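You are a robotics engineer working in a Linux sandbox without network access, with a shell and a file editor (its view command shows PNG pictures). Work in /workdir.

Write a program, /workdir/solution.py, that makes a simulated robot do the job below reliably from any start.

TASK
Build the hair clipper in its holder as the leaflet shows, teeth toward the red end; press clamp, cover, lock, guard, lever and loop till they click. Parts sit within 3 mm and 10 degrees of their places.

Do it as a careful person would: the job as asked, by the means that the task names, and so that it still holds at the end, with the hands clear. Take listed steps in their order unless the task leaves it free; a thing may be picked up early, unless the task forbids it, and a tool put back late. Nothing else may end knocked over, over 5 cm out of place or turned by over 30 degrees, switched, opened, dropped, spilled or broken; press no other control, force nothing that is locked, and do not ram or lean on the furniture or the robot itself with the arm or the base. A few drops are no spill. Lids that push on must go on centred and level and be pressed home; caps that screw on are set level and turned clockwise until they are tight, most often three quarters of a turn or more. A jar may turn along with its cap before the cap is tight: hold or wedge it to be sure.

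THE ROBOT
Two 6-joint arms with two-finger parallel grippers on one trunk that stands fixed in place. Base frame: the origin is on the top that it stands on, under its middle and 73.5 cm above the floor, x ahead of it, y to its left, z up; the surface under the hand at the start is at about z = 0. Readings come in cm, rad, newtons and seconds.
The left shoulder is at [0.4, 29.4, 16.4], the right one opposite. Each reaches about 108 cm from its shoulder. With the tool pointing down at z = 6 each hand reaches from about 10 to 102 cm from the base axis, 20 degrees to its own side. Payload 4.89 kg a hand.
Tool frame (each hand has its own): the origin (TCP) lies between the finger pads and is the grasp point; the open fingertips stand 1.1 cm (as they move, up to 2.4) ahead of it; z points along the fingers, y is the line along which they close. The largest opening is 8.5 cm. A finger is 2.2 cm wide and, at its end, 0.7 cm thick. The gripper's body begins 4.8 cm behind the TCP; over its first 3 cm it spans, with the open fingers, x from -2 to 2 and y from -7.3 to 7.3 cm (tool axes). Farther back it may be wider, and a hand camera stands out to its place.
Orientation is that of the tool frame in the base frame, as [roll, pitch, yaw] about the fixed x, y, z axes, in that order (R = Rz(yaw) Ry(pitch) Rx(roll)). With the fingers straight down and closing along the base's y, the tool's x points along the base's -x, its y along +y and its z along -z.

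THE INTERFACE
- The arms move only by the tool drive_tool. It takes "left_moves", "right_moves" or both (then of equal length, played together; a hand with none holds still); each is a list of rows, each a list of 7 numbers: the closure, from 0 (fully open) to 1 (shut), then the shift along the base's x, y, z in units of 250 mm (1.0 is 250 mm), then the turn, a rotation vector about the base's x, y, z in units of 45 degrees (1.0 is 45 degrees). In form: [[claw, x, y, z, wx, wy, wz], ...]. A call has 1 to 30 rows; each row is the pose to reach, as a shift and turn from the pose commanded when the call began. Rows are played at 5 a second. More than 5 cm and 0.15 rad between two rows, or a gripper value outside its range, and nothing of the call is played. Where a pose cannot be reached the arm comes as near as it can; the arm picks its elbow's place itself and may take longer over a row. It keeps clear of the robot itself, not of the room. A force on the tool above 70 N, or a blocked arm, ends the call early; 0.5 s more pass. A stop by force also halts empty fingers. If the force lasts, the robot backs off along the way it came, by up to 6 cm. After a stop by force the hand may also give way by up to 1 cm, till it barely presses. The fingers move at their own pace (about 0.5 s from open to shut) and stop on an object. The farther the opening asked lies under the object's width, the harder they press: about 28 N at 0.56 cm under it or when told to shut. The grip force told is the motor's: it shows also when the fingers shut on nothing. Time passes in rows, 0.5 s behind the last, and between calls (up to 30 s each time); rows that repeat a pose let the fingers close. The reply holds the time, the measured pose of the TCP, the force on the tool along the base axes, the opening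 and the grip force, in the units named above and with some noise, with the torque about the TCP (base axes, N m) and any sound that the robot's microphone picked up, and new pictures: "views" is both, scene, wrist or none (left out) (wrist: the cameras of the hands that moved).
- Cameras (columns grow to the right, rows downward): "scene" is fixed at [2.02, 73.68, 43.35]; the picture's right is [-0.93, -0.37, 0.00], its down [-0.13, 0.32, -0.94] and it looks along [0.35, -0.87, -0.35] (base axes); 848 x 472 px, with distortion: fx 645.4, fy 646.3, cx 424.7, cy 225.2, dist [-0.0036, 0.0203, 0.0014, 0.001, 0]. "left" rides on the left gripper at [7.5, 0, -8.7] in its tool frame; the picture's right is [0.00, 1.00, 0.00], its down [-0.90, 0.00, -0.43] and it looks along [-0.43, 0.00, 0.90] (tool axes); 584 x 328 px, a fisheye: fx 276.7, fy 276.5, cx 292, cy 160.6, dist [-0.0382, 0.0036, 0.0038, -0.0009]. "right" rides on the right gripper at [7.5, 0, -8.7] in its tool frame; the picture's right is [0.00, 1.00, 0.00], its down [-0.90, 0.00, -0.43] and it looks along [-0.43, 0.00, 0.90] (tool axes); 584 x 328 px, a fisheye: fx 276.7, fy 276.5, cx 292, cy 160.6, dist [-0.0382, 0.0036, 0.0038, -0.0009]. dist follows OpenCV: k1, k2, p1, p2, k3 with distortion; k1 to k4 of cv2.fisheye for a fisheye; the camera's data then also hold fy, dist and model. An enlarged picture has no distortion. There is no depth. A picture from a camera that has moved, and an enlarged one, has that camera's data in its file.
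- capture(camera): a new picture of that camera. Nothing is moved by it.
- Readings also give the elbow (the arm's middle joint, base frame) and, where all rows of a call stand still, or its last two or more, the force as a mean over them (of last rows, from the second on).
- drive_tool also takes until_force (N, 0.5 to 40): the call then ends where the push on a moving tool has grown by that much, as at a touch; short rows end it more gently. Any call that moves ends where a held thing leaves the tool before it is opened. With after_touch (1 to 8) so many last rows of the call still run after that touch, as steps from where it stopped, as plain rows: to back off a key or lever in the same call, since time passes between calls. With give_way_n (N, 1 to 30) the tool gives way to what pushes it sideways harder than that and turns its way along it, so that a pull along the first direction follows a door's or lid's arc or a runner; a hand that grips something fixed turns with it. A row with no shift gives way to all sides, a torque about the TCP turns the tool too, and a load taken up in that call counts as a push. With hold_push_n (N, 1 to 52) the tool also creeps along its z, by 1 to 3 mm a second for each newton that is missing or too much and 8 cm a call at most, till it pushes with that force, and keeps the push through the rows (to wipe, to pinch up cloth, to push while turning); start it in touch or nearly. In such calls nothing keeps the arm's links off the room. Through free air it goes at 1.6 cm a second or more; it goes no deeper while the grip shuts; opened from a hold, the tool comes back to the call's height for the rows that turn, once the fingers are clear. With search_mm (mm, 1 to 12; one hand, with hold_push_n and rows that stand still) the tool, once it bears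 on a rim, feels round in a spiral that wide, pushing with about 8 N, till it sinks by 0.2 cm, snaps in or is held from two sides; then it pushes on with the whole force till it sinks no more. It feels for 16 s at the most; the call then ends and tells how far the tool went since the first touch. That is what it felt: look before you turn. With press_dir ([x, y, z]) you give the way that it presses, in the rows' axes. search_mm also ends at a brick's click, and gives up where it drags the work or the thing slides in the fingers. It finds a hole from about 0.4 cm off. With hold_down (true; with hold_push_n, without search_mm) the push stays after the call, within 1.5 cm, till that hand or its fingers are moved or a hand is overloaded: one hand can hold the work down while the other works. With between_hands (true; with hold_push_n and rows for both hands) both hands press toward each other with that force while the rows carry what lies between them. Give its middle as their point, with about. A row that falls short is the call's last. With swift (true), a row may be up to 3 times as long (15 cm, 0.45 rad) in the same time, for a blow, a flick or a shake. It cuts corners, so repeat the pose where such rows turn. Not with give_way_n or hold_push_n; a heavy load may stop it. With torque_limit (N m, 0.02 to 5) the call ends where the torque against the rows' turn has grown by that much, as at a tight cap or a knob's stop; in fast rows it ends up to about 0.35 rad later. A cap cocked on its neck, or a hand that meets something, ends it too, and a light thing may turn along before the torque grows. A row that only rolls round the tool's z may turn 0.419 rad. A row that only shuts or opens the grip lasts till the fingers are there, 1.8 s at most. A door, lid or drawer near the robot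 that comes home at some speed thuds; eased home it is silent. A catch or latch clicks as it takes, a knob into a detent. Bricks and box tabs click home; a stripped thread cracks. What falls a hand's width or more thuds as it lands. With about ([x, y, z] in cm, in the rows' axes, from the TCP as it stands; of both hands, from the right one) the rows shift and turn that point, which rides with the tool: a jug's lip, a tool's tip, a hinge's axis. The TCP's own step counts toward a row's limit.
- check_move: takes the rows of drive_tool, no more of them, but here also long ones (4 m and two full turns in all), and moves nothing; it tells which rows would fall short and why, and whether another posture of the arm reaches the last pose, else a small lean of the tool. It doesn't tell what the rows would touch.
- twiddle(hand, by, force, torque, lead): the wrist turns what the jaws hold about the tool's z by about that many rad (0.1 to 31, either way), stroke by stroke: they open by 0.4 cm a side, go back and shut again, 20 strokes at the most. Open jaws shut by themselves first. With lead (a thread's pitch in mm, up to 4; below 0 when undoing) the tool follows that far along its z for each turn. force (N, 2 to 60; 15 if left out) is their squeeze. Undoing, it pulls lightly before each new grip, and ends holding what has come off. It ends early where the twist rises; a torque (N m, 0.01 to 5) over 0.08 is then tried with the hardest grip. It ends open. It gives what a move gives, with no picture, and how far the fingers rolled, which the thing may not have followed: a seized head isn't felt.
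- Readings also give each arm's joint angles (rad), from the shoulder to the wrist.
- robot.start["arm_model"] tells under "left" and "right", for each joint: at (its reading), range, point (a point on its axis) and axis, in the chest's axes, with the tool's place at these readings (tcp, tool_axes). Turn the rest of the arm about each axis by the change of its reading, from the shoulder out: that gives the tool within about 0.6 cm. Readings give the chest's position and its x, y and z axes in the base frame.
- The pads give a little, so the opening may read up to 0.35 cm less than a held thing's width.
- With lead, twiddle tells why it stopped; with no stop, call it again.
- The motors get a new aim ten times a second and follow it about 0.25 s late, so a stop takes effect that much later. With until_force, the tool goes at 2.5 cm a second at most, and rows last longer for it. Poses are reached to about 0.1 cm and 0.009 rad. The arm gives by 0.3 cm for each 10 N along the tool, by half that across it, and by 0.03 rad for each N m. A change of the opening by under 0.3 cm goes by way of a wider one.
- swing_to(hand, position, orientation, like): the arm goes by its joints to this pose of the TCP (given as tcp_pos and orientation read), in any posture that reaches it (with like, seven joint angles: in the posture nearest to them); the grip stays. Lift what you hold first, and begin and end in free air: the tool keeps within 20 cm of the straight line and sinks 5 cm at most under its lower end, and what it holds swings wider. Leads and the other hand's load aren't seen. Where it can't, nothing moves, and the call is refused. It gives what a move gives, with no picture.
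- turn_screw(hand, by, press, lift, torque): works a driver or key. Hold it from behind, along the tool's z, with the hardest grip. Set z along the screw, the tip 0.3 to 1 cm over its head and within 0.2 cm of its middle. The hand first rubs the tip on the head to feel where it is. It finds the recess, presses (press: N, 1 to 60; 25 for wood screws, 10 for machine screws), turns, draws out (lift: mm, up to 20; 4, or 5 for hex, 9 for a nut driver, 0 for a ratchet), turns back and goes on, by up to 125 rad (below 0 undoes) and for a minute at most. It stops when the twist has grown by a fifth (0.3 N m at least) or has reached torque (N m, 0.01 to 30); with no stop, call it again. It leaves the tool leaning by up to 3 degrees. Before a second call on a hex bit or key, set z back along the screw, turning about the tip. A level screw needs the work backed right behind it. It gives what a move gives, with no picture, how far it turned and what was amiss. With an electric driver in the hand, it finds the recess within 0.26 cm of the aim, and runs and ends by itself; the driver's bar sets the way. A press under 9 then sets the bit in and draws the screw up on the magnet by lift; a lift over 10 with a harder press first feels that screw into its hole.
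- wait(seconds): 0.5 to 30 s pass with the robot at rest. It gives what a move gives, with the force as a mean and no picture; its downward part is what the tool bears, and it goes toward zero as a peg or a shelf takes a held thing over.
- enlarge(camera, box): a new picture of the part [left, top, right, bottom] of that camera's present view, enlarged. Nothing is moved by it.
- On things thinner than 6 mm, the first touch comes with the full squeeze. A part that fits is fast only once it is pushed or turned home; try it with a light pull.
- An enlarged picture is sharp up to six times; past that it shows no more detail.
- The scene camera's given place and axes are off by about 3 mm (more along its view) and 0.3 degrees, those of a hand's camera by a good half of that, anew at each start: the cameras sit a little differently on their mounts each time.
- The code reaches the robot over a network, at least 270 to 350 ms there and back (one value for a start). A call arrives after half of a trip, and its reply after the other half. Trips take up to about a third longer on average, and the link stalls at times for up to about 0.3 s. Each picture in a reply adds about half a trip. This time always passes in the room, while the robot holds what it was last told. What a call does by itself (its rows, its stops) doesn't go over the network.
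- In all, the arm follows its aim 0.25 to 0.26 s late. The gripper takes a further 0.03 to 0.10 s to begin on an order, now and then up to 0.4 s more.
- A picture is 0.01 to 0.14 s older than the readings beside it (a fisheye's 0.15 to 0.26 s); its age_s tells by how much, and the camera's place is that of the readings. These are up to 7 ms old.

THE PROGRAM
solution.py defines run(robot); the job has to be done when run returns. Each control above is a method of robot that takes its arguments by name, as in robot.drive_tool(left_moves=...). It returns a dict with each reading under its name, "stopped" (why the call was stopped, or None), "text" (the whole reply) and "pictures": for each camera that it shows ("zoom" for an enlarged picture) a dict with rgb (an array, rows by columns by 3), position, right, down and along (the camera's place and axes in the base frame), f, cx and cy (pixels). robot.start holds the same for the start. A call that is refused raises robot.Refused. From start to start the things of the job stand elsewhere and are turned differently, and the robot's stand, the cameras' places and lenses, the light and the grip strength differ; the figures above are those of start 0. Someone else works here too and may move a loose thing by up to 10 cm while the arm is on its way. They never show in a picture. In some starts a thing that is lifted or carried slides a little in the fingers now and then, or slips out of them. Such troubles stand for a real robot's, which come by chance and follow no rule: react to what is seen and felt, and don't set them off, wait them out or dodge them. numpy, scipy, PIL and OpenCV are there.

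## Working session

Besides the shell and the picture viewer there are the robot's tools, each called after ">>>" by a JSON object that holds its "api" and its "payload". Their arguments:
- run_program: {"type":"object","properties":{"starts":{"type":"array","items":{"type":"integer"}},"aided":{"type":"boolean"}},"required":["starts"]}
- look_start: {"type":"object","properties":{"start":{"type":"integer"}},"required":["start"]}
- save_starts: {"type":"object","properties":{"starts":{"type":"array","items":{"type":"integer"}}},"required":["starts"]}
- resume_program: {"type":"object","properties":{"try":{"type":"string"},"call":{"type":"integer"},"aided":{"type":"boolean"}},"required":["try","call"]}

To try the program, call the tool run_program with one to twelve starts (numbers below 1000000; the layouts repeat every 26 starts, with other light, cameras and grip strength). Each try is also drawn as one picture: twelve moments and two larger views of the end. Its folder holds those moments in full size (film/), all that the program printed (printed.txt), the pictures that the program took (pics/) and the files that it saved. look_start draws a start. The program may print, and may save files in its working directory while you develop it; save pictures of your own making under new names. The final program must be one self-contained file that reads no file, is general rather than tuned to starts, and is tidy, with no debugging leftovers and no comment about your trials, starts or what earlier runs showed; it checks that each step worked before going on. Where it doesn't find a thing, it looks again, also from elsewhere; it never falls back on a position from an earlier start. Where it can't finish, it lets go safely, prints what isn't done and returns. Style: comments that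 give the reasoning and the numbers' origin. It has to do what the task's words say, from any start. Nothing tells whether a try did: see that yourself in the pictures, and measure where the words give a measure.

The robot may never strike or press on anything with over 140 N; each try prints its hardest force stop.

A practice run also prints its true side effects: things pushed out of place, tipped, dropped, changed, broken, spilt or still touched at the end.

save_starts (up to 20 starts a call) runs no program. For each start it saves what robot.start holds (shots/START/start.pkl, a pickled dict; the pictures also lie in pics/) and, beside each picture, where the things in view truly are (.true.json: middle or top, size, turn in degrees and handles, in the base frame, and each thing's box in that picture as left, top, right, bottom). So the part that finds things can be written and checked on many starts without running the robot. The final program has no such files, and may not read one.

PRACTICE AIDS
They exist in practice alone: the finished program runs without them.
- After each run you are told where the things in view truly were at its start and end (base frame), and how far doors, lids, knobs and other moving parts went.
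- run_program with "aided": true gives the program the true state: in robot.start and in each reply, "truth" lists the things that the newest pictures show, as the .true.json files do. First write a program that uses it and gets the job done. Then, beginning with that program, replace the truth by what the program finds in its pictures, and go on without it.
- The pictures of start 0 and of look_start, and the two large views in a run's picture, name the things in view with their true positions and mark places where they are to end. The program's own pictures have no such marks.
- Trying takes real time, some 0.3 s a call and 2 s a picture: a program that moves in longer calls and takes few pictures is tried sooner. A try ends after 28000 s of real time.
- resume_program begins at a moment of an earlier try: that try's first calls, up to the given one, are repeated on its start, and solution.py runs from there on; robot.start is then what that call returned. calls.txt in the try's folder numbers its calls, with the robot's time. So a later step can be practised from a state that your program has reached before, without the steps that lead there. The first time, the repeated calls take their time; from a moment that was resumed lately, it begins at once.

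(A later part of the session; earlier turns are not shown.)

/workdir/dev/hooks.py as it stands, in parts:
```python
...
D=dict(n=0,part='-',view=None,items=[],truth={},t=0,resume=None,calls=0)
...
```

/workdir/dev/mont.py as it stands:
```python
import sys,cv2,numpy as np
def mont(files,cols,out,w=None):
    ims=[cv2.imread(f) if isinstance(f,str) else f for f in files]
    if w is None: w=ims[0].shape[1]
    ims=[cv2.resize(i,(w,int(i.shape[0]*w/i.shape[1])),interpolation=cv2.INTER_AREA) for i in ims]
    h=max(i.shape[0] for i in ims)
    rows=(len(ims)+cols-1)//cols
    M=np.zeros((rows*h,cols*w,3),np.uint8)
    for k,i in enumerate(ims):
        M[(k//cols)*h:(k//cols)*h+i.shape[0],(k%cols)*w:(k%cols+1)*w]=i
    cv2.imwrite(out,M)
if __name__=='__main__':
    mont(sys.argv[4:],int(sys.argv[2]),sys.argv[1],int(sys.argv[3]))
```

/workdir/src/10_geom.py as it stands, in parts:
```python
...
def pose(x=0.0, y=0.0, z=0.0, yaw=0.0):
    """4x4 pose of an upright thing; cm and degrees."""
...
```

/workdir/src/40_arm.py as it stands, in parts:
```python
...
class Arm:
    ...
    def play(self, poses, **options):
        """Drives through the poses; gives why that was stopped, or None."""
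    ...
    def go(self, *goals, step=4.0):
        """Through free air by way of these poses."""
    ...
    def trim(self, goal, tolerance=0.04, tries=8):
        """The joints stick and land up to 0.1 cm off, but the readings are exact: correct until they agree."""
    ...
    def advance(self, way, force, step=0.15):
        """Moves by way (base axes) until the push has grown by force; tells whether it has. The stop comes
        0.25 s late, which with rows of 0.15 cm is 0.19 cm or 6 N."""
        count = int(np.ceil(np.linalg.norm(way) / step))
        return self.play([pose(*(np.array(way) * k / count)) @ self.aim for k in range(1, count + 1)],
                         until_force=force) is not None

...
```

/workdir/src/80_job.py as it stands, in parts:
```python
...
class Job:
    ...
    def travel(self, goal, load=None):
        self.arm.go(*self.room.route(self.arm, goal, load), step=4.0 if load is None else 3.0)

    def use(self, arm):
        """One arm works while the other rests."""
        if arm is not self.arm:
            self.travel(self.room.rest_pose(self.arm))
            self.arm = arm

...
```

```bash
cd /workdir; cut -c1-260 runs/017_start2/log.txt
```

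```text
  mount right [-0.128  0.178 -0.107 -2.291 -0.502 -2.831] holder [29.991 -4.531 -0.006] -89.96107186872544
  mount left [ 0.044  0.193  0.241  4.67   3.615 -1.95 ] holder [30.023 -4.552 -0.011] -89.8717555485192
  survey [([56.2, 61.7], -89), ([54.1, 2.0], -91)] [([54.5, 2.8], -91.0)] right -64.25 missing []
== shell t 136 call 36 cpu 49
  recognise True q [0.75 0.32 0.18] at [32.1, 37.2, 1.7] err [ 0.1 -0. ] 0 tilt 0
  grasp ('left', False, 0, 0) w 4.57 [ 0.041  0.051 -0.003  0.002  0.004 -0.003]
  in fingers [-0.03 -0.02  0.05 -0.    0.01 -0.  ] q 0.77 w 4.57
      [173 55] stopped in row 10 (left hand): TOUCH [2.1, 0.2, 0.0] 4.57
  lower True off [0.05 0.02 0.06] F [2.1 0.2 0. ] w 4.57
  seated [ 0.     0.001  0.     0.001 -0.001 -0.   ] 0.77 shell [-1.189  0.005 -0.003]
  truth in seat [-0.08 -0.03 -0.03] yaw 0 tilt 0 [3.0, 6.5]
== slider t 177 call 59 cpu 52
  recognise True q [0.85 0.85 0.85] at [21.9, 6.8, 0.9] err [-0.1 -0.1] 0 tilt 0
  grasp ('left', False, 90, 0) w 1.21 [ 0.008 -0.025 -0.07  -0.001  0.002 -0.   ]
  in fingers [-0.02  0.05 -0.    0.   -0.    0.  ] q 0.63 w 1.21
      [212 77] stopped in row 6 (left hand): TOUCH [0.0, -0.6, -0.1] 1.21
  lower True off [-0.01 -0.02  0.01] F [ 0.  -0.6 -0.1] w 1.21
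  seated [ 0.027 -0.017  0.    -0.002  0.002  0.005] 0.75 shell [-1.216  0.004 -0.003]
  truth in seat [ 0.01 -0.02  0.02] yaw -90 tilt 0 [3.4, 5.2]
== board t 216 call 81 cpu 54
  recognise True q [0.77 0.31 0.3 ] at [30.3, -23.2, 2.0] err [ 0.  -0.1] 0 tilt 0
  grasp ('left', False, 0, 0) w 3.21 [ 0.071  0.035 -0.038 -0.     0.002 -0.012]
  in fingers [-0.04 -0.02  0.    0.   -0.   -0.01] q 0.72 w 3.21
      [241 97] stopped in row 8 (left hand): TOUCH [0.5, 0.2, 0.0] 3.21
  lower True off [0.06 0.03 0.2 ] F [0.5 0.2 0. ] w 3.21
  seated [ 0.047 -0.022  0.     0.002  0.016 -0.001] 0.71 shell [-1.21   0.023 -0.004]
  truth in seat [ 0.01 -0.04  0.01] yaw 0 tilt 3 [4.4, 5.6]
== motor t 245 call 101 cpu 55
  recognise True q [0.84 0.48 0.47] at [7.6, 1.3, 0.9] err [-0. -0.] 0 tilt 0
  grasp ('left', True, 180, -15) w 3.21 [ 0.065 -0.061 -0.009 -0.004  0.001  0.   ]
      [269 113] stopped in row 11 (left hand): TOUCH [0.4, 0.1, -0.1] 3.21
  moved aside [14.121  0.159]
  recognise True q [0.81 0.79 0.74] at [14.1, 0.0, 0.9] err [ 0.1 -0. ] 0 tilt 0
  grasp ('left', False, 0, 0) w 2.4 [-0.005  0.057 -0.037 -0.002  0.004 -0.011]
  in fingers [-0.03 -0.04  0.   -0.    0.    0.01] q 0.84 w 2.4
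      [292 127] stopped in row 7 (left hand): TOUCH [-0.3, 0.6, 1.2] 2.4
  lower True off [-0.01 -0.01  0.4 ] F [-0.3  0.6  1.2] w 2.4
  seated [ 0.019 -0.093  0.     0.    -0.014  0.023] 0.73 shell [-1.195  0.059 -0.001]
  truth in seat [-0.11 -0.08  0.03] yaw 1 tilt 0 [3.4, 5.2]
== battery t 296 call 131 cpu 57
  recognise True q [0.75 0.45 0.33] at [39.8, 1.9, 1.0] err [-0. -0.] -0 tilt 0
  grasp ('left', False, 0, 0) w 3.85 None
  recognise False q [0.11 0.04 0.04] truth [41.1, -3.7, 1.0] yaw 61.0 tilt 0
  search at [41.1, -3.7, 1.0] err [-0.1 -0.1] 0 tilt 0
  recognise True q [0.77 0.41 0.36] at [41.1, -3.7, 1.0] err [ 0. -0.] 0 tilt 0
  grasp ('left', False, 0, 0) w 2.61 [-0.031 -0.014  0.069 -0.004 -0.003  0.   ]
      [344 162] stopped in row 11 (left hand): the held thing left the tool [0.8, -0.2, 0.3] 1.81
  search at [36.9, 0.8, 1.3] err [ 0.9 -0.1] -179 tilt 90
  recognise True q [0.43 0.4  0.33] at [36.9, 0.8, 1.3] err [ 0.2 -0.1] 180 tilt 90
  grasp ('right', True, 0, 0) w 4.83 [-0.013  0.068 -0.007 -0.004 -0.001  0.   ]
      [420 188] stopped in row 10 (right hand): TOUCH [0.3, 0.6, -0.1] 4.83
  moved aside [32.    15.005]
  recognise False q [0.28 0.23 0.23] truth [31.8, 15.0, 1.3] yaw 89.0 tilt 90
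  search at [31.8, 15.0, 1.3] err [-0.3 -0.1] -0 tilt 90
  recognise False q [0.37 0.28 0.15] truth [31.8, 15.0, 1.3] yaw 89.0 tilt 90
  search at [31.8, 15.0, 1.3] err [-0.2 -0.1] 0 tilt 90
  recognise False q [0.38 0.29 0.23] truth [31.8, 15.0, 1.3] yaw 89.0 tilt 90
  search at [31.8, 15.0, 1.3] err [-0.2 -0.1] 0 tilt 90
  recognise False q [0.38 0.31 0.21] truth [31.8, 15.0, 1.3] yaw 89.0 tilt 90
  search at [31.8, 15.0, 1.3] err [-0.2 -0.1] 0 tilt 90
  recognise False q [0.39 0.31 0.2 ] truth [31.8, 15.0, 1.3] yaw 89.0 tilt 90
  search at [31.8, 15.0, 1.3] err [-0.3 -0.1] 0 tilt 90
  recognise False q [0.38 0.3  0.22] truth [31.8, 15.0, 1.3] yaw 89.0 tilt 90
  search at [31.8, 15.0, 1.3] err [-0.2 -0.1] -180 tilt 90
  recognise False q [0.32 0.23 0.22] truth [31.8, 15.0, 1.3] yaw 89.0 tilt 90
  search at [31.8, 15.0, 1.3] err [-0.2 -0.2] 0 tilt 90
  recognise False q [0.37 0.29 0.2 ] truth [31.8, 15.0, 1.3] yaw 89.0 tilt 90
  truth in seat [-14.71   1.75  -3.03] yaw 179 tilt 90 [0.0, 2.6]
Stopped: it could not be picked up. Not built in: battery, clamp, cover, block, gold plate, steel plate, lock, guard, lever, loop
```

```bash
cd /workdir && grep -v "TOUCH\|truth in seat" runs/017_start1/log.txt | sed 's/the \(left\|right\) tool went since the first touch/went/; s/it sank and bears again, or is held from two sides/SANK/' | cut -c1-200
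```

```text
  mount right [ 0.038  0.212  0.153 -0.785  0.626  3.76 ] holder [35.036 -9.535 -0.004] -90.06604097501119
  mount left [ 0.051  0.236 -0.018  1.393 -1.201  2.357] holder [35.045 -9.532 -0.013] -90.02391016369742
  survey [([61.0, 56.9], -89), ([60.4, -10.0], -89)] [([60.9, -9.5], -90.0)] right -63.25 missing []
== shell t 134 call 36 cpu 48
  recognise True q [0.72 0.25 0.15] at [22.8, 28.3, 1.7] err [0.1 0. ] 0 tilt 0
  grasp ('right', False, 0, 0) w 4.58 [ 0.017 -0.034  0.052  0.    -0.     0.001]
  in fingers [ 0.01  0.04 -0.    0.    0.   -0.  ] q 0.76 w 4.58
      [185 59] went: [0.14, 0.01, -0.49] stopped in row 3 (right hand): SANK [-1.5, -0.5, -0.5] 4.58
  lower True off [-0.07  0.05  0.  ] F [ 0.94 -0.15  7.01] w 4.58
  seated [-0.002  0.001  0.     0.001 -0.001  0.   ] 0.78 shell [-1.289  0.048  0.   ]
== slider t 189 call 63 cpu 51
  recognise True q [0.75 0.75 0.75] at [14.9, -8.3, 0.9] err [ 0.  -0.1] -0 tilt 0
  grasp ('right', False, 0, 0) w 1.2 [ 0.059  0.042  0.026 -0.002 -0.004  0.   ]
  in fingers [ 0.02 -0.03 -0.01  0.   -0.06  0.  ] q 0.67 w 1.2
  lower True off [-0.02  0.    0.03] F [-0.1  0.1  1.1] w 1.2
  seated [ 0.004 -0.036  0.     0.    -0.001  0.009] 0.80 shell [-1.248 -0.004 -0.   ]
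== board t 243 call 93 cpu 53
  recognise True q [0.77 0.77 0.37] at [38.0, -28.9, 2.0] err [ 0.1 -0.1] -0 tilt 0
  grasp ('right', False, 0, 0) w 3.18 [-0.008  0.015  0.042 -0.002 -0.002  0.006]
  in fingers [ 0.02 -0.02  0.    0.   -0.    0.  ] q 0.68 w 3.18
      [276 111] went: [-0.04, -0.09, -0.28] stopped in row 3 (right hand): SANK [-1.1, 0.5, 2.1] 3.18
  lower True off [0.05 0.08 0.29] F [ 0.24 -0.17  7.57] w 3.18
  seated [ 0.031 -0.022  0.    -0.003  0.014 -0.012] 0.75 shell [-1.234  0.044  0.001]
== motor t 281 call 115 cpu 54
  recognise True q [0.66 0.64 0.56] at [21.4, 0.7, 0.9] err [-0.   0.1] 0 tilt 0
  grasp ('right', False, 0, 0) w 2.4 [ 0.009  0.021  0.043  0.001 -0.001 -0.   ]
  in fingers [ 0.04 -0.03  0.   -0.   -0.    0.  ] q 0.79 w 2.4
  lower True off [-0.02  0.14  0.5 ] F [-0.2 -0.1 -0.6] w 2.4
  seated [ 0.013  0.019  0.    -0.001 -0.017 -0.004] 0.71 shell [-1.239  0.046  0.001]
== battery t 321 call 139 cpu 56
  recognise True q [0.75 0.54 0.29] at [33.7, 16.9, 1.0] err [ 0. -0.] 0 tilt 0
  grasp ('right', False, 0, 0) w 2.6 [-0.097 -0.043 -0.009  0.004  0.003 -0.008]
  in fingers [ 0.05  0.04  0.    0.   -0.   -0.  ] q 0.80 w 2.6
      [364 165] went: [-0.02, -0.17, -0.55] stopped in row 3 (right hand): SANK [-0.6, 0.5, 1.9] 2.6
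  lower True off [ 0.07 -0.02  0.08] F [-1.62  0.3   6.01] w 2.6
  seated [ 0.061 -0.037  0.     0.     0.006 -0.   ] 0.84 shell [-1.231  0.029 -0.011]
== clamp t 369 call 169 cpu 57
  recognise True q [0.8 0.8 0.8] at [41.3, 18.3, 0.8] err [0. 0.] -0 tilt 0
  grasp ('right', False, 0, 0) w 3.16 [-0.046  0.021 -0.033 -0.004  0.     0.005]
  in fingers [ 0.08  0.01 -0.05  0.   -0.08 -0.  ] q 0.78 w 3.16
  lower True off [ 0.09  0.04 -0.02] F [-0.3  0.2 -0.2] w 3.16
  seated [ 0.003  0.001  0.    -0.002 -0.003  0.003] 0.71 shell [-1.27   0.026 -0.012]
== cover t 408 call 189 cpu 58
  recognise True q [0.6  0.6  0.28] at [45.1, -14.4, 1.0] err [0.1 0. ] 0 tilt 0
  grasp ('right', False, 0, 0) w 4.56 [-0.054 -0.004 -0.043 -0.002 -0.007 -0.003]
  in fingers [ 0.06  0.01 -0.   -0.   -0.   -0.  ] q 0.77 w 4.56
  lower True off [0.01 0.02 0.04] F [ 0.7  0.4 -0.6] w 4.56
  seated [ 0.02  -0.06   0.     0.001 -0.004  0.007] 0.58 shell [-1.274  0.054 -0.018]
== block t 452 call 217 cpu 59
  recognise True q [0.94 0.94 0.76] at [54.8, -37.3, 0.5] err [ 0.1 -0. ] -1 tilt 0
  grasp ('right', False, 180, 0) w 3.42 [-0.042  0.027 -0.086  0.     0.002 -0.003]
  in fingers [-0.04  0.07 -0.   -0.   -0.    0.  ] q 0.76 w 3.42
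  lower True off [-0.01 -0.07  0.  ] F [-0.7 -0.2  0.1] w 3.42
  seated [-0.024 -0.021  0.     0.001  0.015  0.002] 0.85 shell [-1.284  0.049 -0.017]
== gold plate t 489 call 240 cpu 61
  recognise True q [0.83 0.73 0.67] at [40.9, -33.8, 1.5] err [ 0.  -0.1] -0 tilt 0
  grasp ('right', False, 0, 0) w 4.02 [-0.007  0.019  0.021  0.004 -0.004  0.007]
  in fingers [-0.03 -0.03  0.01 -0.   -0.08  0.  ] q 0.64 w 4.02
      [529 266] went: [-0.02, -0.04, -0.85] stopped in row 3 (right hand): SANK [-0.1, 0.4, 2.1] 4.02
  lower True off [-0.07 -0.02 -0.07] F [-0.21 -2.53  3.91] w 4.02
  seated [-0.044 -0.018  0.     0.006  0.018 -0.005] 0.84 shell [-1.3    0.042 -0.016]
== steel plate t 533 call 270 cpu 63
  recognise True q [0.83 0.7  0.47] at [44.3, -39.7, 1.6] err [-0.  -0.1] -0 tilt 0
  grasp ('right', False, 0, 0) w 4.61 [-0.029 -0.027  0.036 -0.001 -0.    -0.001]
  in fingers [-0.    0.04  0.    0.    0.   -0.  ] q 0.77 w 4.61
      [562 287] went: [-0.21, -0.04, -0.77] stopped in row 3 (right hand): SANK [0.9, 0.7, 0.5] 4.61
  lower True off [ 0.08 -0.05 -0.03] F [ 0.09 -0.36  5.94] w 4.61
  seated [ 0.035 -0.04   0.    -0.007  0.01   0.003] 0.85 shell [-1.266  0.029 -0.016]
== lock t 566 call 291 cpu 64
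  recognise True q [0.86 0.86 0.63] at [13.3, -14.8, 0.5] err [-0.  0.] -0 tilt 0
  grasp ('right', False, 0, 0) w 3.42 [-0.033 -0.039 -0.007  0.004  0.    -0.002]
  in fingers [ 0.12  0.05 -0.18  0.   -0.03 -0.01] q 0.83 w 3.42
      [606 310] went: [0.06, -0.03, -0.07] heard: snap stopped in row 3 (right hand): SANK [0.4, 0.7, 1.0] 3.41
  lower True off [ 0.05 -0.   -0.13] F [ 0.98 -1.25  6.67] w 3.41
  seated [ 0.009  0.019  0.     0.     0.006 -0.004] 0.81 shell [-1.283  0.022 -0.016]
== guard t 610 call 314 cpu 65
  recognise True q [0.58 0.57 0.54] at [23.6, -17.6, 0.9] err [ 0.1 -0.2] 0 tilt 0
  grasp ('right', False, 0, 0) w 5.28 [ 0.131  0.002  0.014 -0.001  0.002 -0.001]
  in fingers [ 0.22 -0.    0.03  0.    0.   -0.  ] q 0.70 w 5.28
      [654 340] heard: snap [-0.9, -0.9, 2.3] 5.28
  lower True off [ 0.07  0.1  -0.09] F [-0.9 -0.9  2.3] w 5.28
  seated [ 0.044 -0.038  0.     0.008  0.022  0.007] 0.39 shell [-1.283  0.022 -0.016]
== lever t 658 call 344 cpu 67
  recognise True q [0.78 0.52 0.43] at [25.2, 8.3, 0.6] err [ 0. -0.] -0 tilt 0
  grasp ('right', False, 0, 0) w 4.0 [ 0.022  0.011 -0.048 -0.001  0.     0.002]
  in fingers [-0.01  0.   -0.   -0.    0.07  0.  ] q 0.76 w 4.0
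      [693 365] went: [-0.03, -0.14, -0.73] heard: snap stopped in row 3 (right hand): SANK [-0.8, -0.1, 1.2] 4.0
  lower True off [ 0.02 -0.02 -0.05] F [-2.14 -0.3   6.14] w 4.0
  seated [ 0.016  0.063  0.    -0.012  0.001  0.02 ] 0.78 shell [-1.28  -0.011 -0.016]
== loop t 697 call 369 cpu 68
  recognise True q [0.74 0.6  0.5 ] at [44.4, 7.1, 0.5] err [ 0.1 -0. ] -1 tilt 0
  grasp ('right', False, 0, 0) w 1.99 [ 0.026 -0.026 -0.043  0.009  0.003 -0.001]
  in fingers [-0.01  0.05  0.    0.    0.   -0.  ] q 0.74 w 1.99
  lower False off [-0.13  0.09 -2.19] F [ 0.2  4.6 -0.2] w 1.99
  in fingers None q 0.38 w 1.99
  moved aside [34.985  8.078]
  recognise True q [0.75 0.75 0.74] at [35.2, 8.1, 0.5] err [-0.  -0.1] 0 tilt 0
  grasp ('right', False, 0, 0) w 2.01 [-0.019  0.039  0.009  0.004  0.002 -0.003]
  in fingers [-0.1  -0.01  0.09 -0.   -0.01 -0.  ] q 0.75 w 2.01
  lower False off [ 0.09  0.04 -1.42] F [0.9 2.4 2.2] w 1.91
  in fingers None q 0.34 w 1.91
  moved aside [34.982  8.078]
  recognise True q [0.73 0.55 0.51] at [34.5, 8.3, 0.5] err [ 0. -0.] 0 tilt 0
  grasp ('right', False, 0, 0) w 1.99 [ 0.083  0.007  0.046 -0.002  0.004  0.   ]
  in fingers [ 0.02 -0.   -0.    0.   -0.    0.  ] q 0.74 w 1.99
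  lower True off [-0.02 -0.    0.04] F [-0.7  0.4  0.7] w 1.99
  seated [ 0.033 -0.016  0.    -0.002  0.001 -0.01 ] 0.76 shell [-1.309  0.012 -0.017]
```

```bash
cd /workdir && cat > dev/lg <<'E'
#!/bin/bash
# lg run [from-part] : short log
sed -n "/^== ${2:-}/,\$p" runs/$1/log.txt | sed 's/the \(left\|right\) tool went since the first touch/went/; s/it sank and bears again, or is held from two sides/SANK/; s/stopped in row [0-9]* (\(left\|right\) hand)://; s/  */ /g' | cut -c1-${3:-220}
E
chmod +x dev/lg; dev/lg 017_start1 loop | head -24; for s in 3 4; do echo; echo START $s; head -3 runs/017_start$s/log.txt; dev/lg 017_start$s | grep -v "TOUCH\|truth in seat\|went\|grasp.*\[" | awk '/^==/{printf "\n%s",$2; next} {printf " |%s",$0}' | sed 's/at \[[^]]*\] err//; s/shell \[[^]]*\]//;s/F \[[^]]*\]//g; s/tilt 0//' ; done; python3 dev/mont.py v/a.png 5 384 runs/017_start1/*loop*.jpg
```

```text
== loop t 697 call 369 cpu 68
 recognise True q [0.74 0.6 0.5 ] at [44.4, 7.1, 0.5] err [ 0.1 -0. ] -1 tilt 0
 grasp ('right', False, 0, 0) w 1.99 [ 0.026 -0.026 -0.043 0.009 0.003 -0.001]
 in fingers [-0.01 0.05 0. 0. 0. -0. ] q 0.74 w 1.99
 lower False off [-0.13 0.09 -2.19] F [ 0.2 4.6 -0.2] w 1.99
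 in fingers None q 0.38 w 1.99
 [753 404] TOUCH [-0.2, -0.3, 0.7] 1.99
 moved aside [34.985 8.078]
 recognise True q [0.75 0.75 0.74] at [35.2, 8.1, 0.5] err [-0. -0.1] 0 tilt 0
 grasp ('right', False, 0, 0) w 2.01 [-0.019 0.039 0.009 0.004 0.002 -0.003]
 in fingers [-0.1 -0.01 0.09 -0. -0.01 -0. ] q 0.75 w 2.01
 [784 428] TOUCH [-1.2, -0.4, 1.4] 2.01
 [787 429] TOUCH [0.6, -0.2, 1.8] 2.01
 lower False off [ 0.09 0.04 -1.42] F [0.9 2.4 2.2] w 1.91
 in fingers None q 0.34 w 1.91
 [798 434] TOUCH [0.9, -1.1, -0.5] 1.91
 moved aside [34.982 8.078]
 recognise True q [0.73 0.55 0.51] at [34.5, 8.3, 0.5] err [ 0. -0.] 0 tilt 0
 grasp ('right', False, 0, 0) w 1.99 [ 0.083 0.007 0.046 -0.002 0.004 0. ]
 in fingers [ 0.02 -0. -0. 0. -0. 0. ] q 0.74 w 1.99
 [834 460] heard: snap TOUCH [-0.7, 0.4, 0.7] 1.99
 lower True off [-0.02 -0. 0.04] F [-0.7 0.4 0.7] w 1.99
 seated [ 0.033 -0.016 0. -0.002 0.001 -0.01 ] 0.76 shell [-1.309 0.012 -0.017]
 truth in seat [-0. -0.01 0.11] yaw -0 tilt 0 [4.2, 5.1]

START 3
  mount right [ 0.013  0.064  0.325 -0.72   0.678  0.493] holder [34.986 -4.554 -0.001] -90.0389258656737
  mount left [0.218 0.207 0.123 0.369 3.287 0.501] holder [34.996 -4.595 -0.005] -89.98505194500908
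  survey [([60.7, 61.4], -90), ([59.2, -2.8], -92)] [([59.6, -2.2], -92.0)] right -64.75 missing []

shell | recognise True q [0.74 0.31 0.23]  [-0.1 -0.1] -0  | grasp ('left', False, 0, 0) w 5.7 None | recognise False q [0.18 0.09 0.08] truth [44.2, 30.8, 1.7] yaw -117.0 tilt 0 | search at [44.2, 30.8, 1.7] err [-0.1 -0.2] 0 tilt 0 | recognise True q [0.73 0.29 0.23] at [44.2, 30.8, 1.7] err [-0. -0.2] 0 tilt 0 | in fingers [-0.03 0. 0.07 0. 0. -0. ] q 0.76 w 4.56 | lower True off [-0.1 -0.05 0.01]  w 4.56 | seated [-0.004 -0. 0. -0. -0.002 -0. ] 0.78 
slider | recognise True q [0.83 0.83 0.82]  [-0.1 -0. ] -0  | in fingers [ 0.1 -0.03 0.01 -0. -0.04 0. ] q 0.71 w 1.22 | lower True off [0.08 0.13 0.05]  w 1.22 | seated [ 0.041 0.047 0. -0.004 0.005 0.004] 0.67 
board | recognise True q [0.75 0.75 0.35]  [-0. -0.1] -0  | in fingers [ 0.03 -0.01 -0. 0. -0. 0. ] q 0.68 w 3.18 | lower True off [ 0.02 -0.09 0.19]  w 3.18 | seated [ 0.021 -0.026 0. 0.002 0.015 -0.002] 0.69 
motor | recognise True q [0.8 0.8 0.31]  [ 0. -0.1] -1  | in fingers [ 0.06 0.02 0.05 -0. -0.01 0. ] q 0.82 w 2.4 | lower True off [0.04 0.04 0.47]  w 2.4 | seated [ 0.066 -0.017 0. -0.001 -0.015 0.015] 0.75 
battery | recognise True q [0.77 0.55 0.53]  [-0.1 -0. ] -0  | in fingers [ 0.07 -0.02 0. -0. -0. 0. ] q 0.77 w 2.57 | lower True off [ 0.06 -0.1 0.11]  w 2.57 | seated [-0.013 -0.044 0. 0.001 0.005 -0.002] 0.81 
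clamp | recognise True q [0.81 0.81 0.81]  [ 0. -0.1] 0  | in fingers [ 0.02 -0. 0.04 0. -0.06 -0. ] q 0.74 w 3.15 | lower True off [ 0.09 -0.03 0.03]  w 3.15 | seated [ 0.008 0.007 0. 0. -0.002 -0.008] 0.75 
cover | recognise True q [0.67 0.67 0.42]  [ 0. -0.1] -0  | in fingers [-0.02 -0.02 0.05 0. 0. 0. ] q 0.80 w 4.58 | lower True off [-0.05 0.02 0.09]  w 4.58 | seated [ 0.029 -0.038 0. -0. -0.007 0.006] 0.71 
block | recognise True q [0.9 0.9 0.71]  [ 0. -0.] 0  | in fingers [ 0.07 0.03 0. 0. -0. 0. ] q 0.92 w 3.39 | lower True off [-0.04 0.04 0.05]  w 3.39 | seated [-0.018 0.043 0. 0. 0.014 -0.001] 0.68 
gold | recognise True q [0.84 0.84 0.7 ]  [-0. -0.1] -0  | in fingers [ 0.02 -0.02 0. -0. 0. -0. ] q 0.81 w 4.01 | lower True off [-0. -0.02 0.04]  w 4.01 | seated [ 0.013 -0.002 0. 0.001 0.01 0.005] 0.82 
steel | recognise True q [0.85 0.84 0.7 ]  [ 0. -0.1] -0  | in fingers [-0.03 0.05 0. -0. -0. 0. ] q 0.75 w 4.62 | lower True off [ 0.02 -0.1 -0. ]  w 4.62 | seated [ 0.035 -0.041 0. -0.001 0.003 0.007] 0.77 
lock | recognise True q [0.78 0.78 0.78]  [ 0. -0.1] -0  | in fingers [ 0.08 0.03 -0.14 -0. -0.04 0. ] q 0.74 w 3.41 | lower True off [ 0.08 -0.02 -0.07]  w 3.41 | seated [ 0.078 0.026 0. -0.001 0.008 0.006] 0.78 
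guard | recognise True q [0.66 0.66 0.65]  [0. 0.] 0  | in fingers [ 0.08 0.02 0. 0. -0. 0. ] q 0.66 w 5.32 | lower False off [ 0.15 -0.13 0.35]  w 5.31 | in fingers [-0.03 0.01 0.13 0.01 0.01 -0. ] q 0.63 w 5.31 | lower True off [ 0.2 0.09 -0.08]  w 5.31 | seated [ 0.065 -0.01 0. -0.007 0.023 0.003] 0.38 
lever | recognise True q [0.85 0.85 0.64]  [-0.1 -0.1] 1  | in fingers [-0.04 -0.06 0. 0. 0. 0.01] q 0.74 w 3.98 | lower True off [0.03 0.09 0.07]  w 3.98 | seated [ 0.04 0.05 0. -0.011 0.003 -0.002] 0.80 
loop | recognise True q [0.74 0.74 0.73]  [-0. -0.] -0  | moved aside [38.733 14.44 ] | recognise True q [0.73 0.73 0.53] at [37.9, 15.0, 0.5] err [ 0. -0.] -0 tilt 0 | in fingers [-0.01 0.01 0. 0. -0. 0. ] q 0.74 w 2.0 | lower False off [-0.12 -0.07 -1.42]  w 2.0 | in fingers None q 0.40 w 2.0 | moved aside [34.991 11.078] | recognise True q [0.72 0.72 0.5 ] at [35.2, 11.6, 0.5] err [-0.1 -0. ] -0 tilt 0 | in fingers [-0.1 -0.02 0.12 -0. -0.02 0. ] q 0.73 w 2.02 | lower False off [-0.06 0.03 -1.96]  w 1.95 | in fingers None q 0.29 w 1.95 | moved aside [34.988 11.078] | recognise True q [0.69 0.69 0.48] at [34.6, 11.3, 0.5] err [ 0. -0.1] -0 tilt 0 | in fingers [ 0. -0.04 0. 0. -0. 0. ] q 0.74 w 2.01 | lower True off [0.09 0.02 0.07]  w 2.01 | seated [ 0.097 0.011 0. -0.004 0.001 0.001] 0.73 
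START 4
  mount right [ 0.166  0.16  -0.199 -3.202  1.51  -0.014] holder [35.041  0.508 -0.008] -89.93281119458335
  mount left [ 0.026  0.173 -0.149  1.907 -1.37  -1.356] holder [35.025  0.54  -0.015] -90.04006960201666
  survey [([61.3, 67.1], -90), ([59.2, -4.0], -89)] [([59.5, -4.3], -89.0), ([61.3, 67.5], -90.0)] right -59.25 missing []

shell | recognise True q [0.69 0.3 0.24]  [-0. -0.] 0  | in fingers [-0. 0.03 0. 0. -0. -0. ] q 0.75 w 4.54 | lower True off [-0.05 0.03 -0. ]  w 4.54 | seated [-0.001 0.001 0. 0.001 0.002 -0. ] 0.77 
slider | recognise True q [0.77 0.77 0.77]  [ 0. -0.] 1  | in fingers [-0.01 0.01 0.06 0. -0.05 -0. ] q 0.70 w 1.21 | lower True off [-0.03 0.03 0.11]  w 1.21 | seated [ 0.006 0.014 0. 0. -0. 0.007] 0.76 
board | recognise True q [0.82 0.32 0.3 ]  [0. 0.] 0  | in fingers [ 0.04 -0.01 0. -0. -0. 0. ] q 0.71 w 3.18 | lower True off [-0.03 -0.01 0.3 ]  w 3.18 | seated [-0.011 -0.008 0. 0.001 0.013 0.01 ] 0.69 
motor | recognise True q [0.75 0.75 0.34]  [ 0.1 -0. ] -0  | in fingers [-0.05 0.07 0. 0. -0. 0.01] q 0.73 w 2.37 | lower True off [0.08 0.13 0.5 ]  w 2.37 | seated [-0.01 0.105 0. 0. -0.01 -0.016] 0.38 
battery | recognise True q [0.73 0.57 0.43]  [0. 0.] 0  | in fingers [-0.04 0.01 0.06 -0. 0.07 0. ] q 0.75 w 2.57 | lower True off [ 0.05 -0. 0.21]  w 2.57 | seated [-0.005 0.001 0. -0.001 0.005 -0.008] 0.82 
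clamp | recognise True q [0.81 0.8 0.8 ]  [-0. -0.] 0  | in fingers [ 0.13 0.02 -0.1 0. -0.09 -0. ] q 0.77 w 3.16 | lower True off [-0.09 0.05 -0.08]  w 3.16 | seated [ 0.002 0.002 0. -0.002 -0. -0. ] 0.80 
cover | recognise True q [0.73 0.56 0.21]  [0. 0.1] 0  | in fingers [ 0.01 0.05 0. 0. 0. -0. ] q 0.79 w 4.56 | lower True off [0.04 0. 0.04]  w 4.56 | seated [ 0.025 -0.052 0. 0.004 -0.006 0.004] 0.67 
block | recognise True q [0.94 0.94 0.76]  [ 0. -0.1] -0  | in fingers [ 0.01 -0.02 0. 0. 0. -0. ] q 0.88 w 3.38 | lower True off [-0.01 -0.05 0.03]  w 3.38 | seated [ 0.048 -0.06 0. 0.001 0.015 0.011] 0.68 
gold | recognise True q [0.9 0.9 0.71]  [ 0. -0.] 0  | in fingers [ 0.01 0.03 -0. 0. -0. 0. ] q 0.77 w 3.98 | lower True off [ 0.27 0.06 -0. ]  w 3.98 | seated [ 0.021 0.028 0. 0.003 -0.016 0.006] 0.76 
steel | recognise True q [0.92 0.91 0.74]  [0.1 0. ] 0  | in fingers [-0.05 0.03 -0. 0. 0. 0. ] q 0.80 w 4.63 | lower True off [-0.11 0.12 0.02]  w 4.63 | seated [-0.045 0.032 0. -0.002 0.001 -0. ] 0.80 
lock | recognise True q [0.83 0.83 0.83]  [0.1 0.1] 0  | in fingers [-0.03 0.04 0.02 -0. -0.05 0. ] q 0.81 w 3.4 | lower True off [ 0.03 -0.01 0.06]  w 3.4 | seated [ 0.049 -0.027 0. 0. 0.016 -0.003] 0.89 
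guard | recognise True q [0.65 0.61 0.58]  [ 0. -0.] -1  | in fingers [ 0.07 0.03 0. -0. 0. -0. ] q 0.70 w 5.29 | lower True off [ 0.28 -0.15 -0.11]  w 5.29 | seated [ 0.159 -0.078 0. 0.002 -0. 0.038] 0.64 
lever | recognise True q [0.84 0.84 0.84]  [-0. 0.] -0  | in fingers [ 0.05 0.08 0.05 -0. 0.04 0. ] q 0.76 w 4.0 | lower True off [-0.06 -0.1 0.04]  w 4.0 | seated [ 0.049 -0.077 0. -0.01 0.002 0.005] 0.78 
loop | recognise True q [0.76 0.76 0.52]  [0.1 0.1] -1  | in fingers [-0.01 -0.07 0.09 -0. -0.02 -0. ] q 0.76 w 1.98 | lower True off [0.04 0.05 0.12]  w 1.98 | seated [ 0.014 0.012 0. -0.002 0.003 0.003] 0.73 
```

View /workdir/v/a.png

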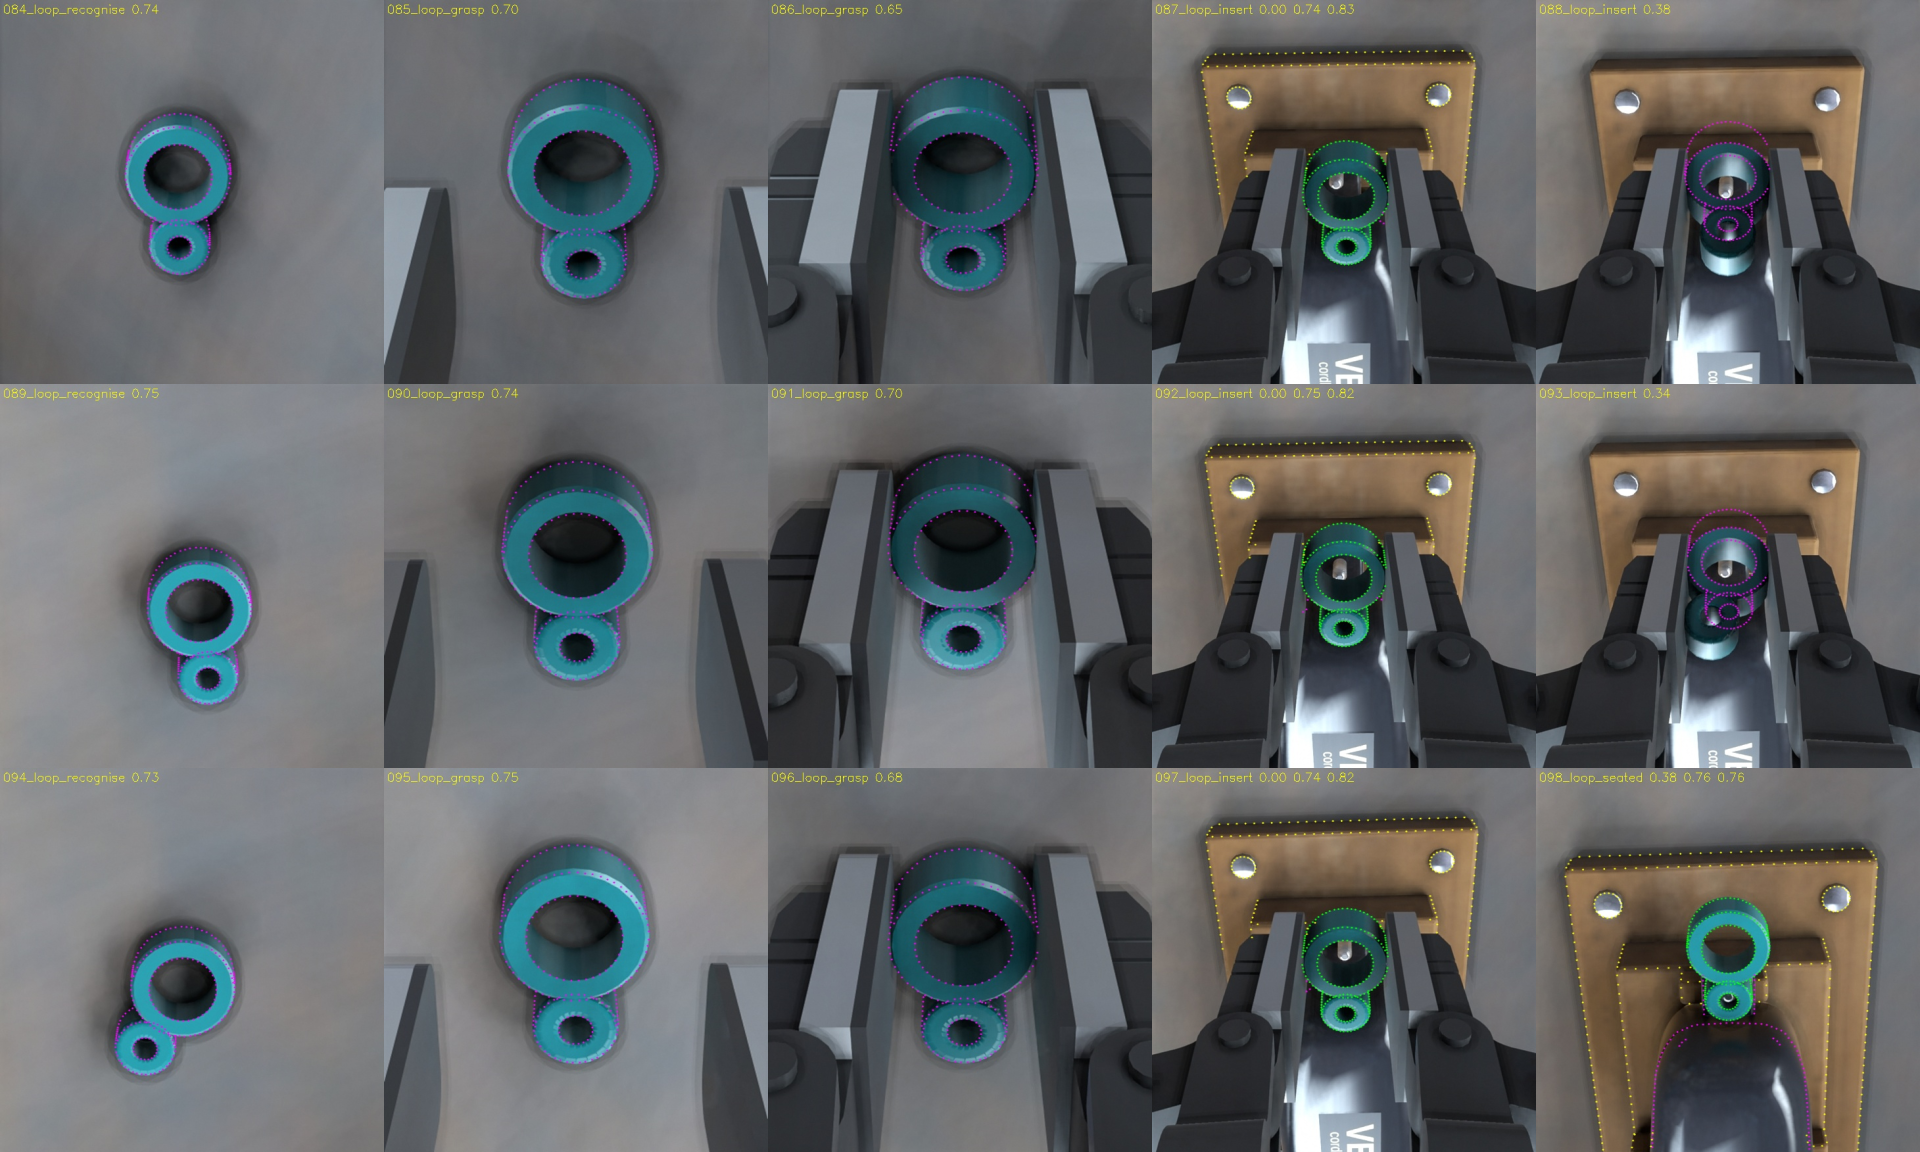

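```bash
cd /workdir; for s in 1 2 3 4; do ls -l --time-style=+%T runs/017_start$s/001*.jpg runs/017_start$s/log.txt | awk '{printf "%s ",$6}'; echo; done; sed -n '131,164p' runs/017_start2/calls.txt | cut -c1-170; python3 dev/mont.py v/a.png 5 384 $(ls runs/017_start2/*battery*.jpg | head -15); du -sh runs; df -h /workdir | tail -1
```

```text
22:31:37 22:50:00 
22:31:39 22:42:04 
22:31:36 22:50:14 
22:31:36 22:47:34 
131 296.8 s enlarge
132 303.4 s drive_tool
133 303.7 s enlarge
134 305.9 s drive_tool
135 306.2 s check_move
136 306.6 s enlarge
137 308.1 s drive_tool
138 309.5 s drive_tool
139 311.4 s drive_tool
140 312.8 s drive_tool
141 314.8 s drive_tool
142 315.2 s enlarge
143 319.2 s drive_tool
144 319.6 s enlarge
145 323.9 s drive_tool
146 324.2 s enlarge
147 326.4 s drive_tool
148 326.8 s check_move
149 327.2 s enlarge
150 328.6 s drive_tool
151 329.7 s drive_tool
152 330.7 s drive_tool
153 331.7 s drive_tool
154 332.8 s drive_tool
155 334.2 s drive_tool
156 335.2 s drive_tool
157 336.3 s drive_tool
158 337.3 s drive_tool
159 338.3 s drive_tool
160 340.3 s drive_tool
161 340.7 s enlarge
162 343.8 s drive_tool
163 347.4 s drive_tool
164 347.7 s enlarge
1.1G	runs
/dev/vda        252G  2.6G   79G   4% /
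```

View /workdir/v/a.png

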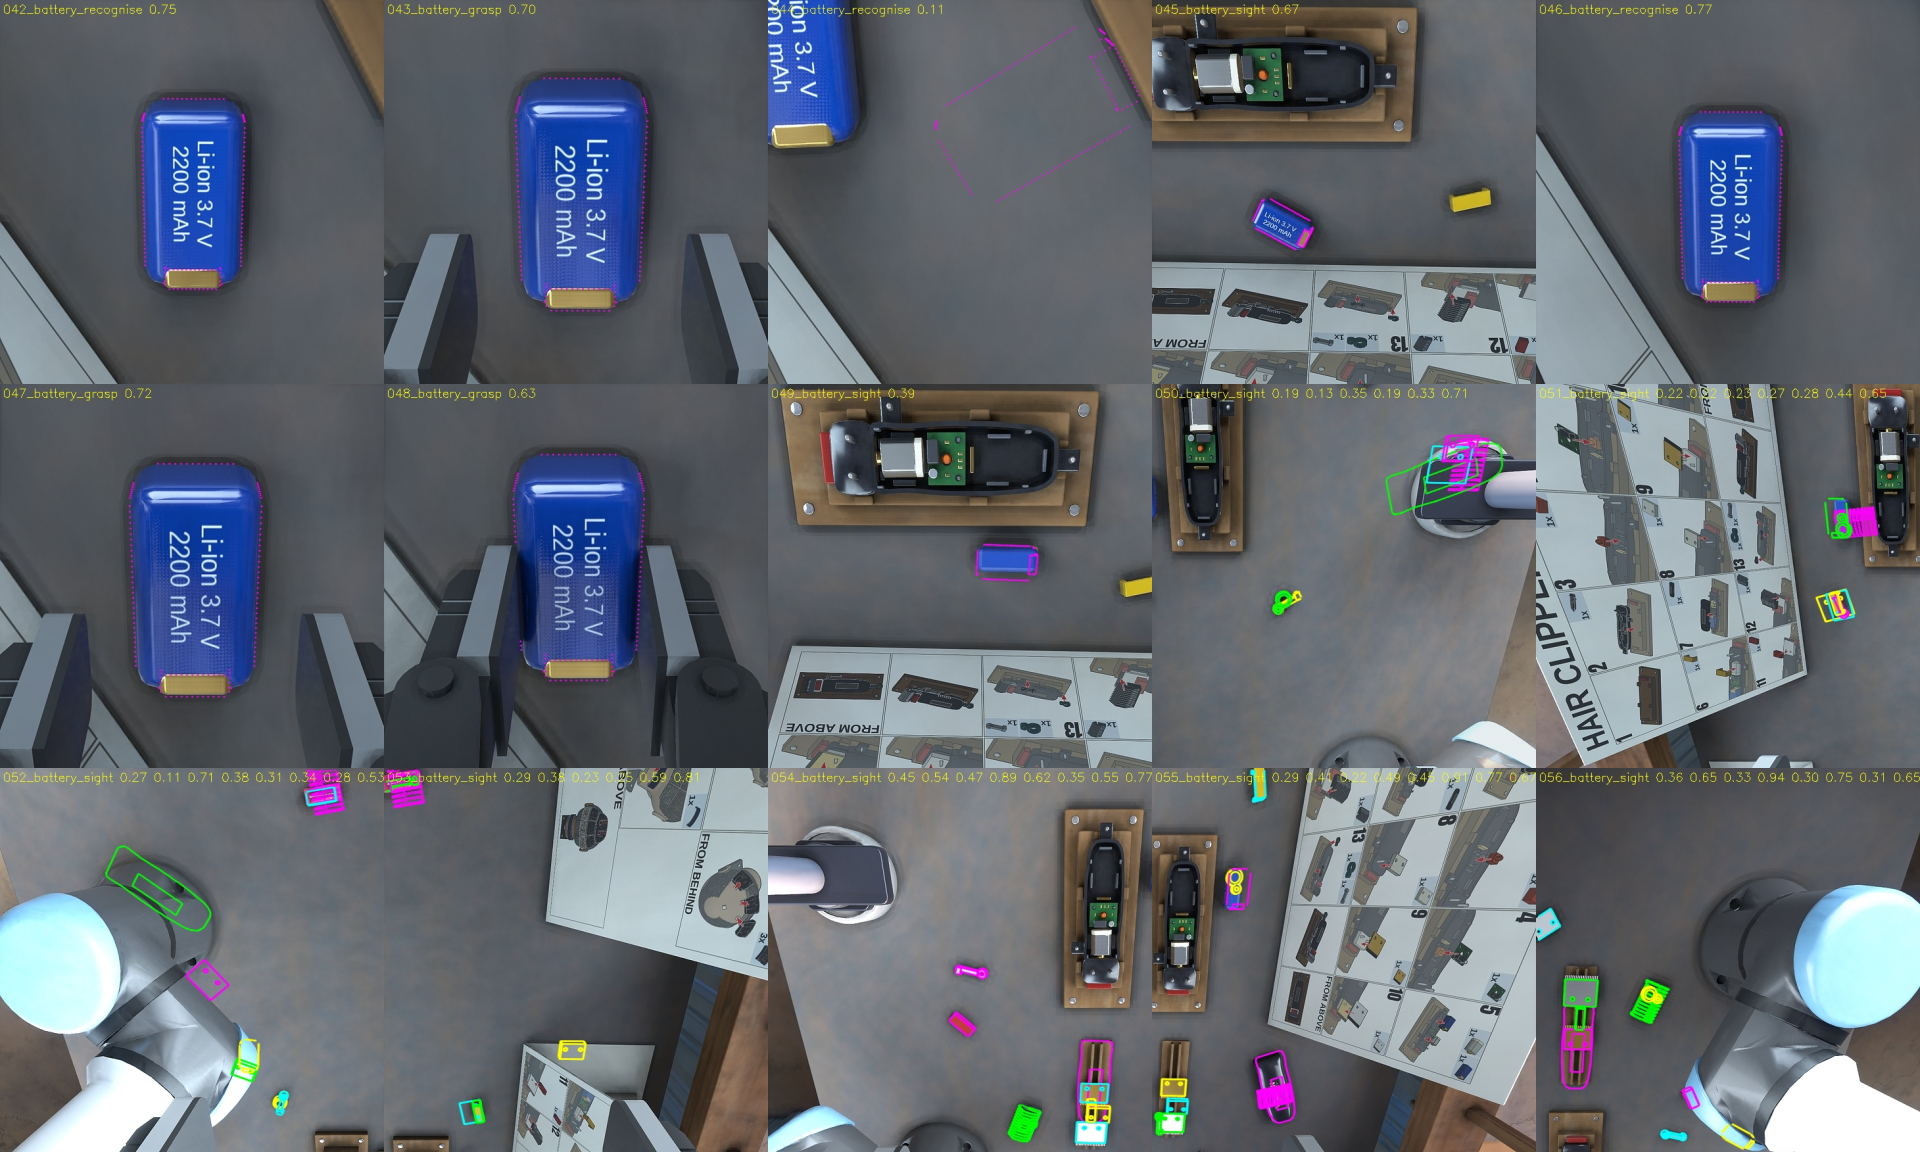

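```bash
cd /workdir && cat > dev/exp2.py <<'E'
def run(robot):
    j=Job(robot)
    for a in j.arms: a.go(pose(z=max(0,34-a.pose[2,3]))@a.pose)
    rng=np.random.default_rng(1); log=open('log.txt','w')
    def P(*a): print(*a,file=log)
    for arm in j.arms[::-1]:
        j.use(arm); j.travel(pose(33,0,25,-90))
        for trial in range(5):
            goal=pose(rng.uniform(30,35),rng.uniform(-12,12),9,-90); e=lambda z: ((arm.pose-goal)[:3,3]-[0,0,z]).round(2)
            arm.go(pose(z=2.3)@goal); out=[e(2.3)]; above=pose(z=1.1)@goal; arm.go(above); out.append(e(1.1)); n=D['calls']; arm.trim(above); out.append(e(1.1)); n=D['calls']-n
            arm.advance([0,0,-.5],5); out.append(e(.6)); arm.advance([0,0,-.6],5); out.append(e(0)); P(arm.name,'A',n,*out)
            arm.go(pose(z=2.3)@goal); out=[e(2.3)]
            for z in (1.9,1.6,1.3,1.0,.7,.4,.1):
                aim=arm.aim.copy(); aim[:2,3]+=.7*(goal-arm.pose)[:2,3]; aim[2,3]=goal[2,3]+z; arm.play([aim]); out.append(e(z))
            P(arm.name,'B',*out)
        for axis in (0,1):
            base=arm.aim.copy(); p0=arm.pose[:3,3].copy(); out=[]
            for d in (.04,.08,.12,.16,.2,.24,.2,.16,.12,.08,.04,0,0,0):
                aim=base.copy(); aim[axis,3]+=d; arm.play([aim]); out.append((arm.pose[:3,3]-p0).round(2))
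            P('hyst',axis,*out)
E
./mk hooks exp2
```

```text
(no output)
```

>>> {"api": "run_program", "payload": {"starts": [1], "aided": true}}

```text
start 1: the program crashed; ended at 152 s after 125 calls; force stops 0; side effects: none; picture: runs/018_start1/film.png
truly, at the start (base frame, cm): open clipper shell middle [22.8, 28.3, 1.7], turned 17.0 degrees; switch slider middle [14.9, -8.3, 0.9], turned 16.0 degrees; circuit board middle [38.0, -28.9, 2.0], turned -60.0 degrees; battery pack middle [33.7, 16.9, 1.0], turned 39.0 degrees; clipper motor middle [21.4, 0.7, 0.9], turned 101.0 degrees; drive block middle [54.8, -37.3, 0.5], turned -134.0 degrees; gold comb plate middle [40.9, -33.8, 1.5], turned -60.0 degrees; steel comb plate middle [44.3, -39.7, 1.6], turned -60.0 degrees; motor clamp middle [41.3, 18.3, 0.8], turned -119.0 degrees; clipper cover middle [45.1, -14.4, 1.0], turned 68.0 degrees; plate lock middle [13.3, -14.8, 0.5], turned 146.0 degrees; grey guard comb middle [23.6, -17.6, 0.9], turned 116.0 degrees; taper lever middle [25.2, 8.3, 0.6], turned -104.0 degrees; hanging loop middle [44.4, 7.1, 0.5], turned 47.0 degrees; clipper leaflet middle [60.9, -9.5, 13.3], turned -90.0 degrees; ribbed rest middle [41.4, -34.7, 0.7], turned -60.0 degrees
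truly, at the end (base frame, cm): open clipper shell middle [22.8, 28.3, 1.7], turned 17.0 degrees; switch slider middle [14.9, -8.3, 0.9], turned 16.0 degrees; circuit board middle [38.0, -28.9, 2.0], turned -60.0 degrees; battery pack middle [33.7, 16.9, 1.0], turned 39.0 degrees; clipper motor middle [21.4, 0.7, 0.9], turned 101.0 degrees; drive block middle [54.8, -37.3, 0.5], turned -134.0 degrees; gold comb plate middle [40.9, -33.8, 1.5], turned -60.0 degrees; steel comb plate middle [44.3, -39.7, 1.6], turned -60.0 degrees; motor clamp middle [41.3, 18.3, 0.8], turned -119.0 degrees; clipper cover middle [45.1, -14.4, 1.0], turned 68.0 degrees; plate lock middle [13.3, -14.8, 0.5], turned 146.0 degrees; grey guard comb middle [23.6, -17.6, 0.9], turned 116.0 degrees; taper lever middle [25.2, 8.3, 0.6], turned -104.0 degrees; hanging loop middle [44.4, 7.1, 0.5], turned 47.0 degrees; ribbed rest middle [41.4, -34.7, 0.7], turned -60.0 degrees; clipper leaflet middle [60.9, -9.5, 13.3], turned -90.0 degrees
Traceback (most recent call last):
  File "solution.py", line 1526, in run
    j.use(arm); j.travel(pose(33,0,25,-90))
    ~~~~~^^^^^
  File "solution.py", line 1113, in use
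    self.travel(self.room.rest_pose(self.arm))
    ~~~~~~~~~~~^^^^^^^^^^^^^^^^^^^^^^^^^^^^^^^
  File "solution.py", line 1108, in travel
    self.arm.go(*self.room.route(self.arm, goal, load), step=4.0 if load is None else 3.0)
                 ~~~~~~~~~~~~~~~^^^^^^^^^^^^^^^^^^^^^^
  File "solution.py", line 865, in route
    raise Stopped(f"the {arm.name} hand has no free way")
<run_path>.Stopped: the right hand has no free way
```

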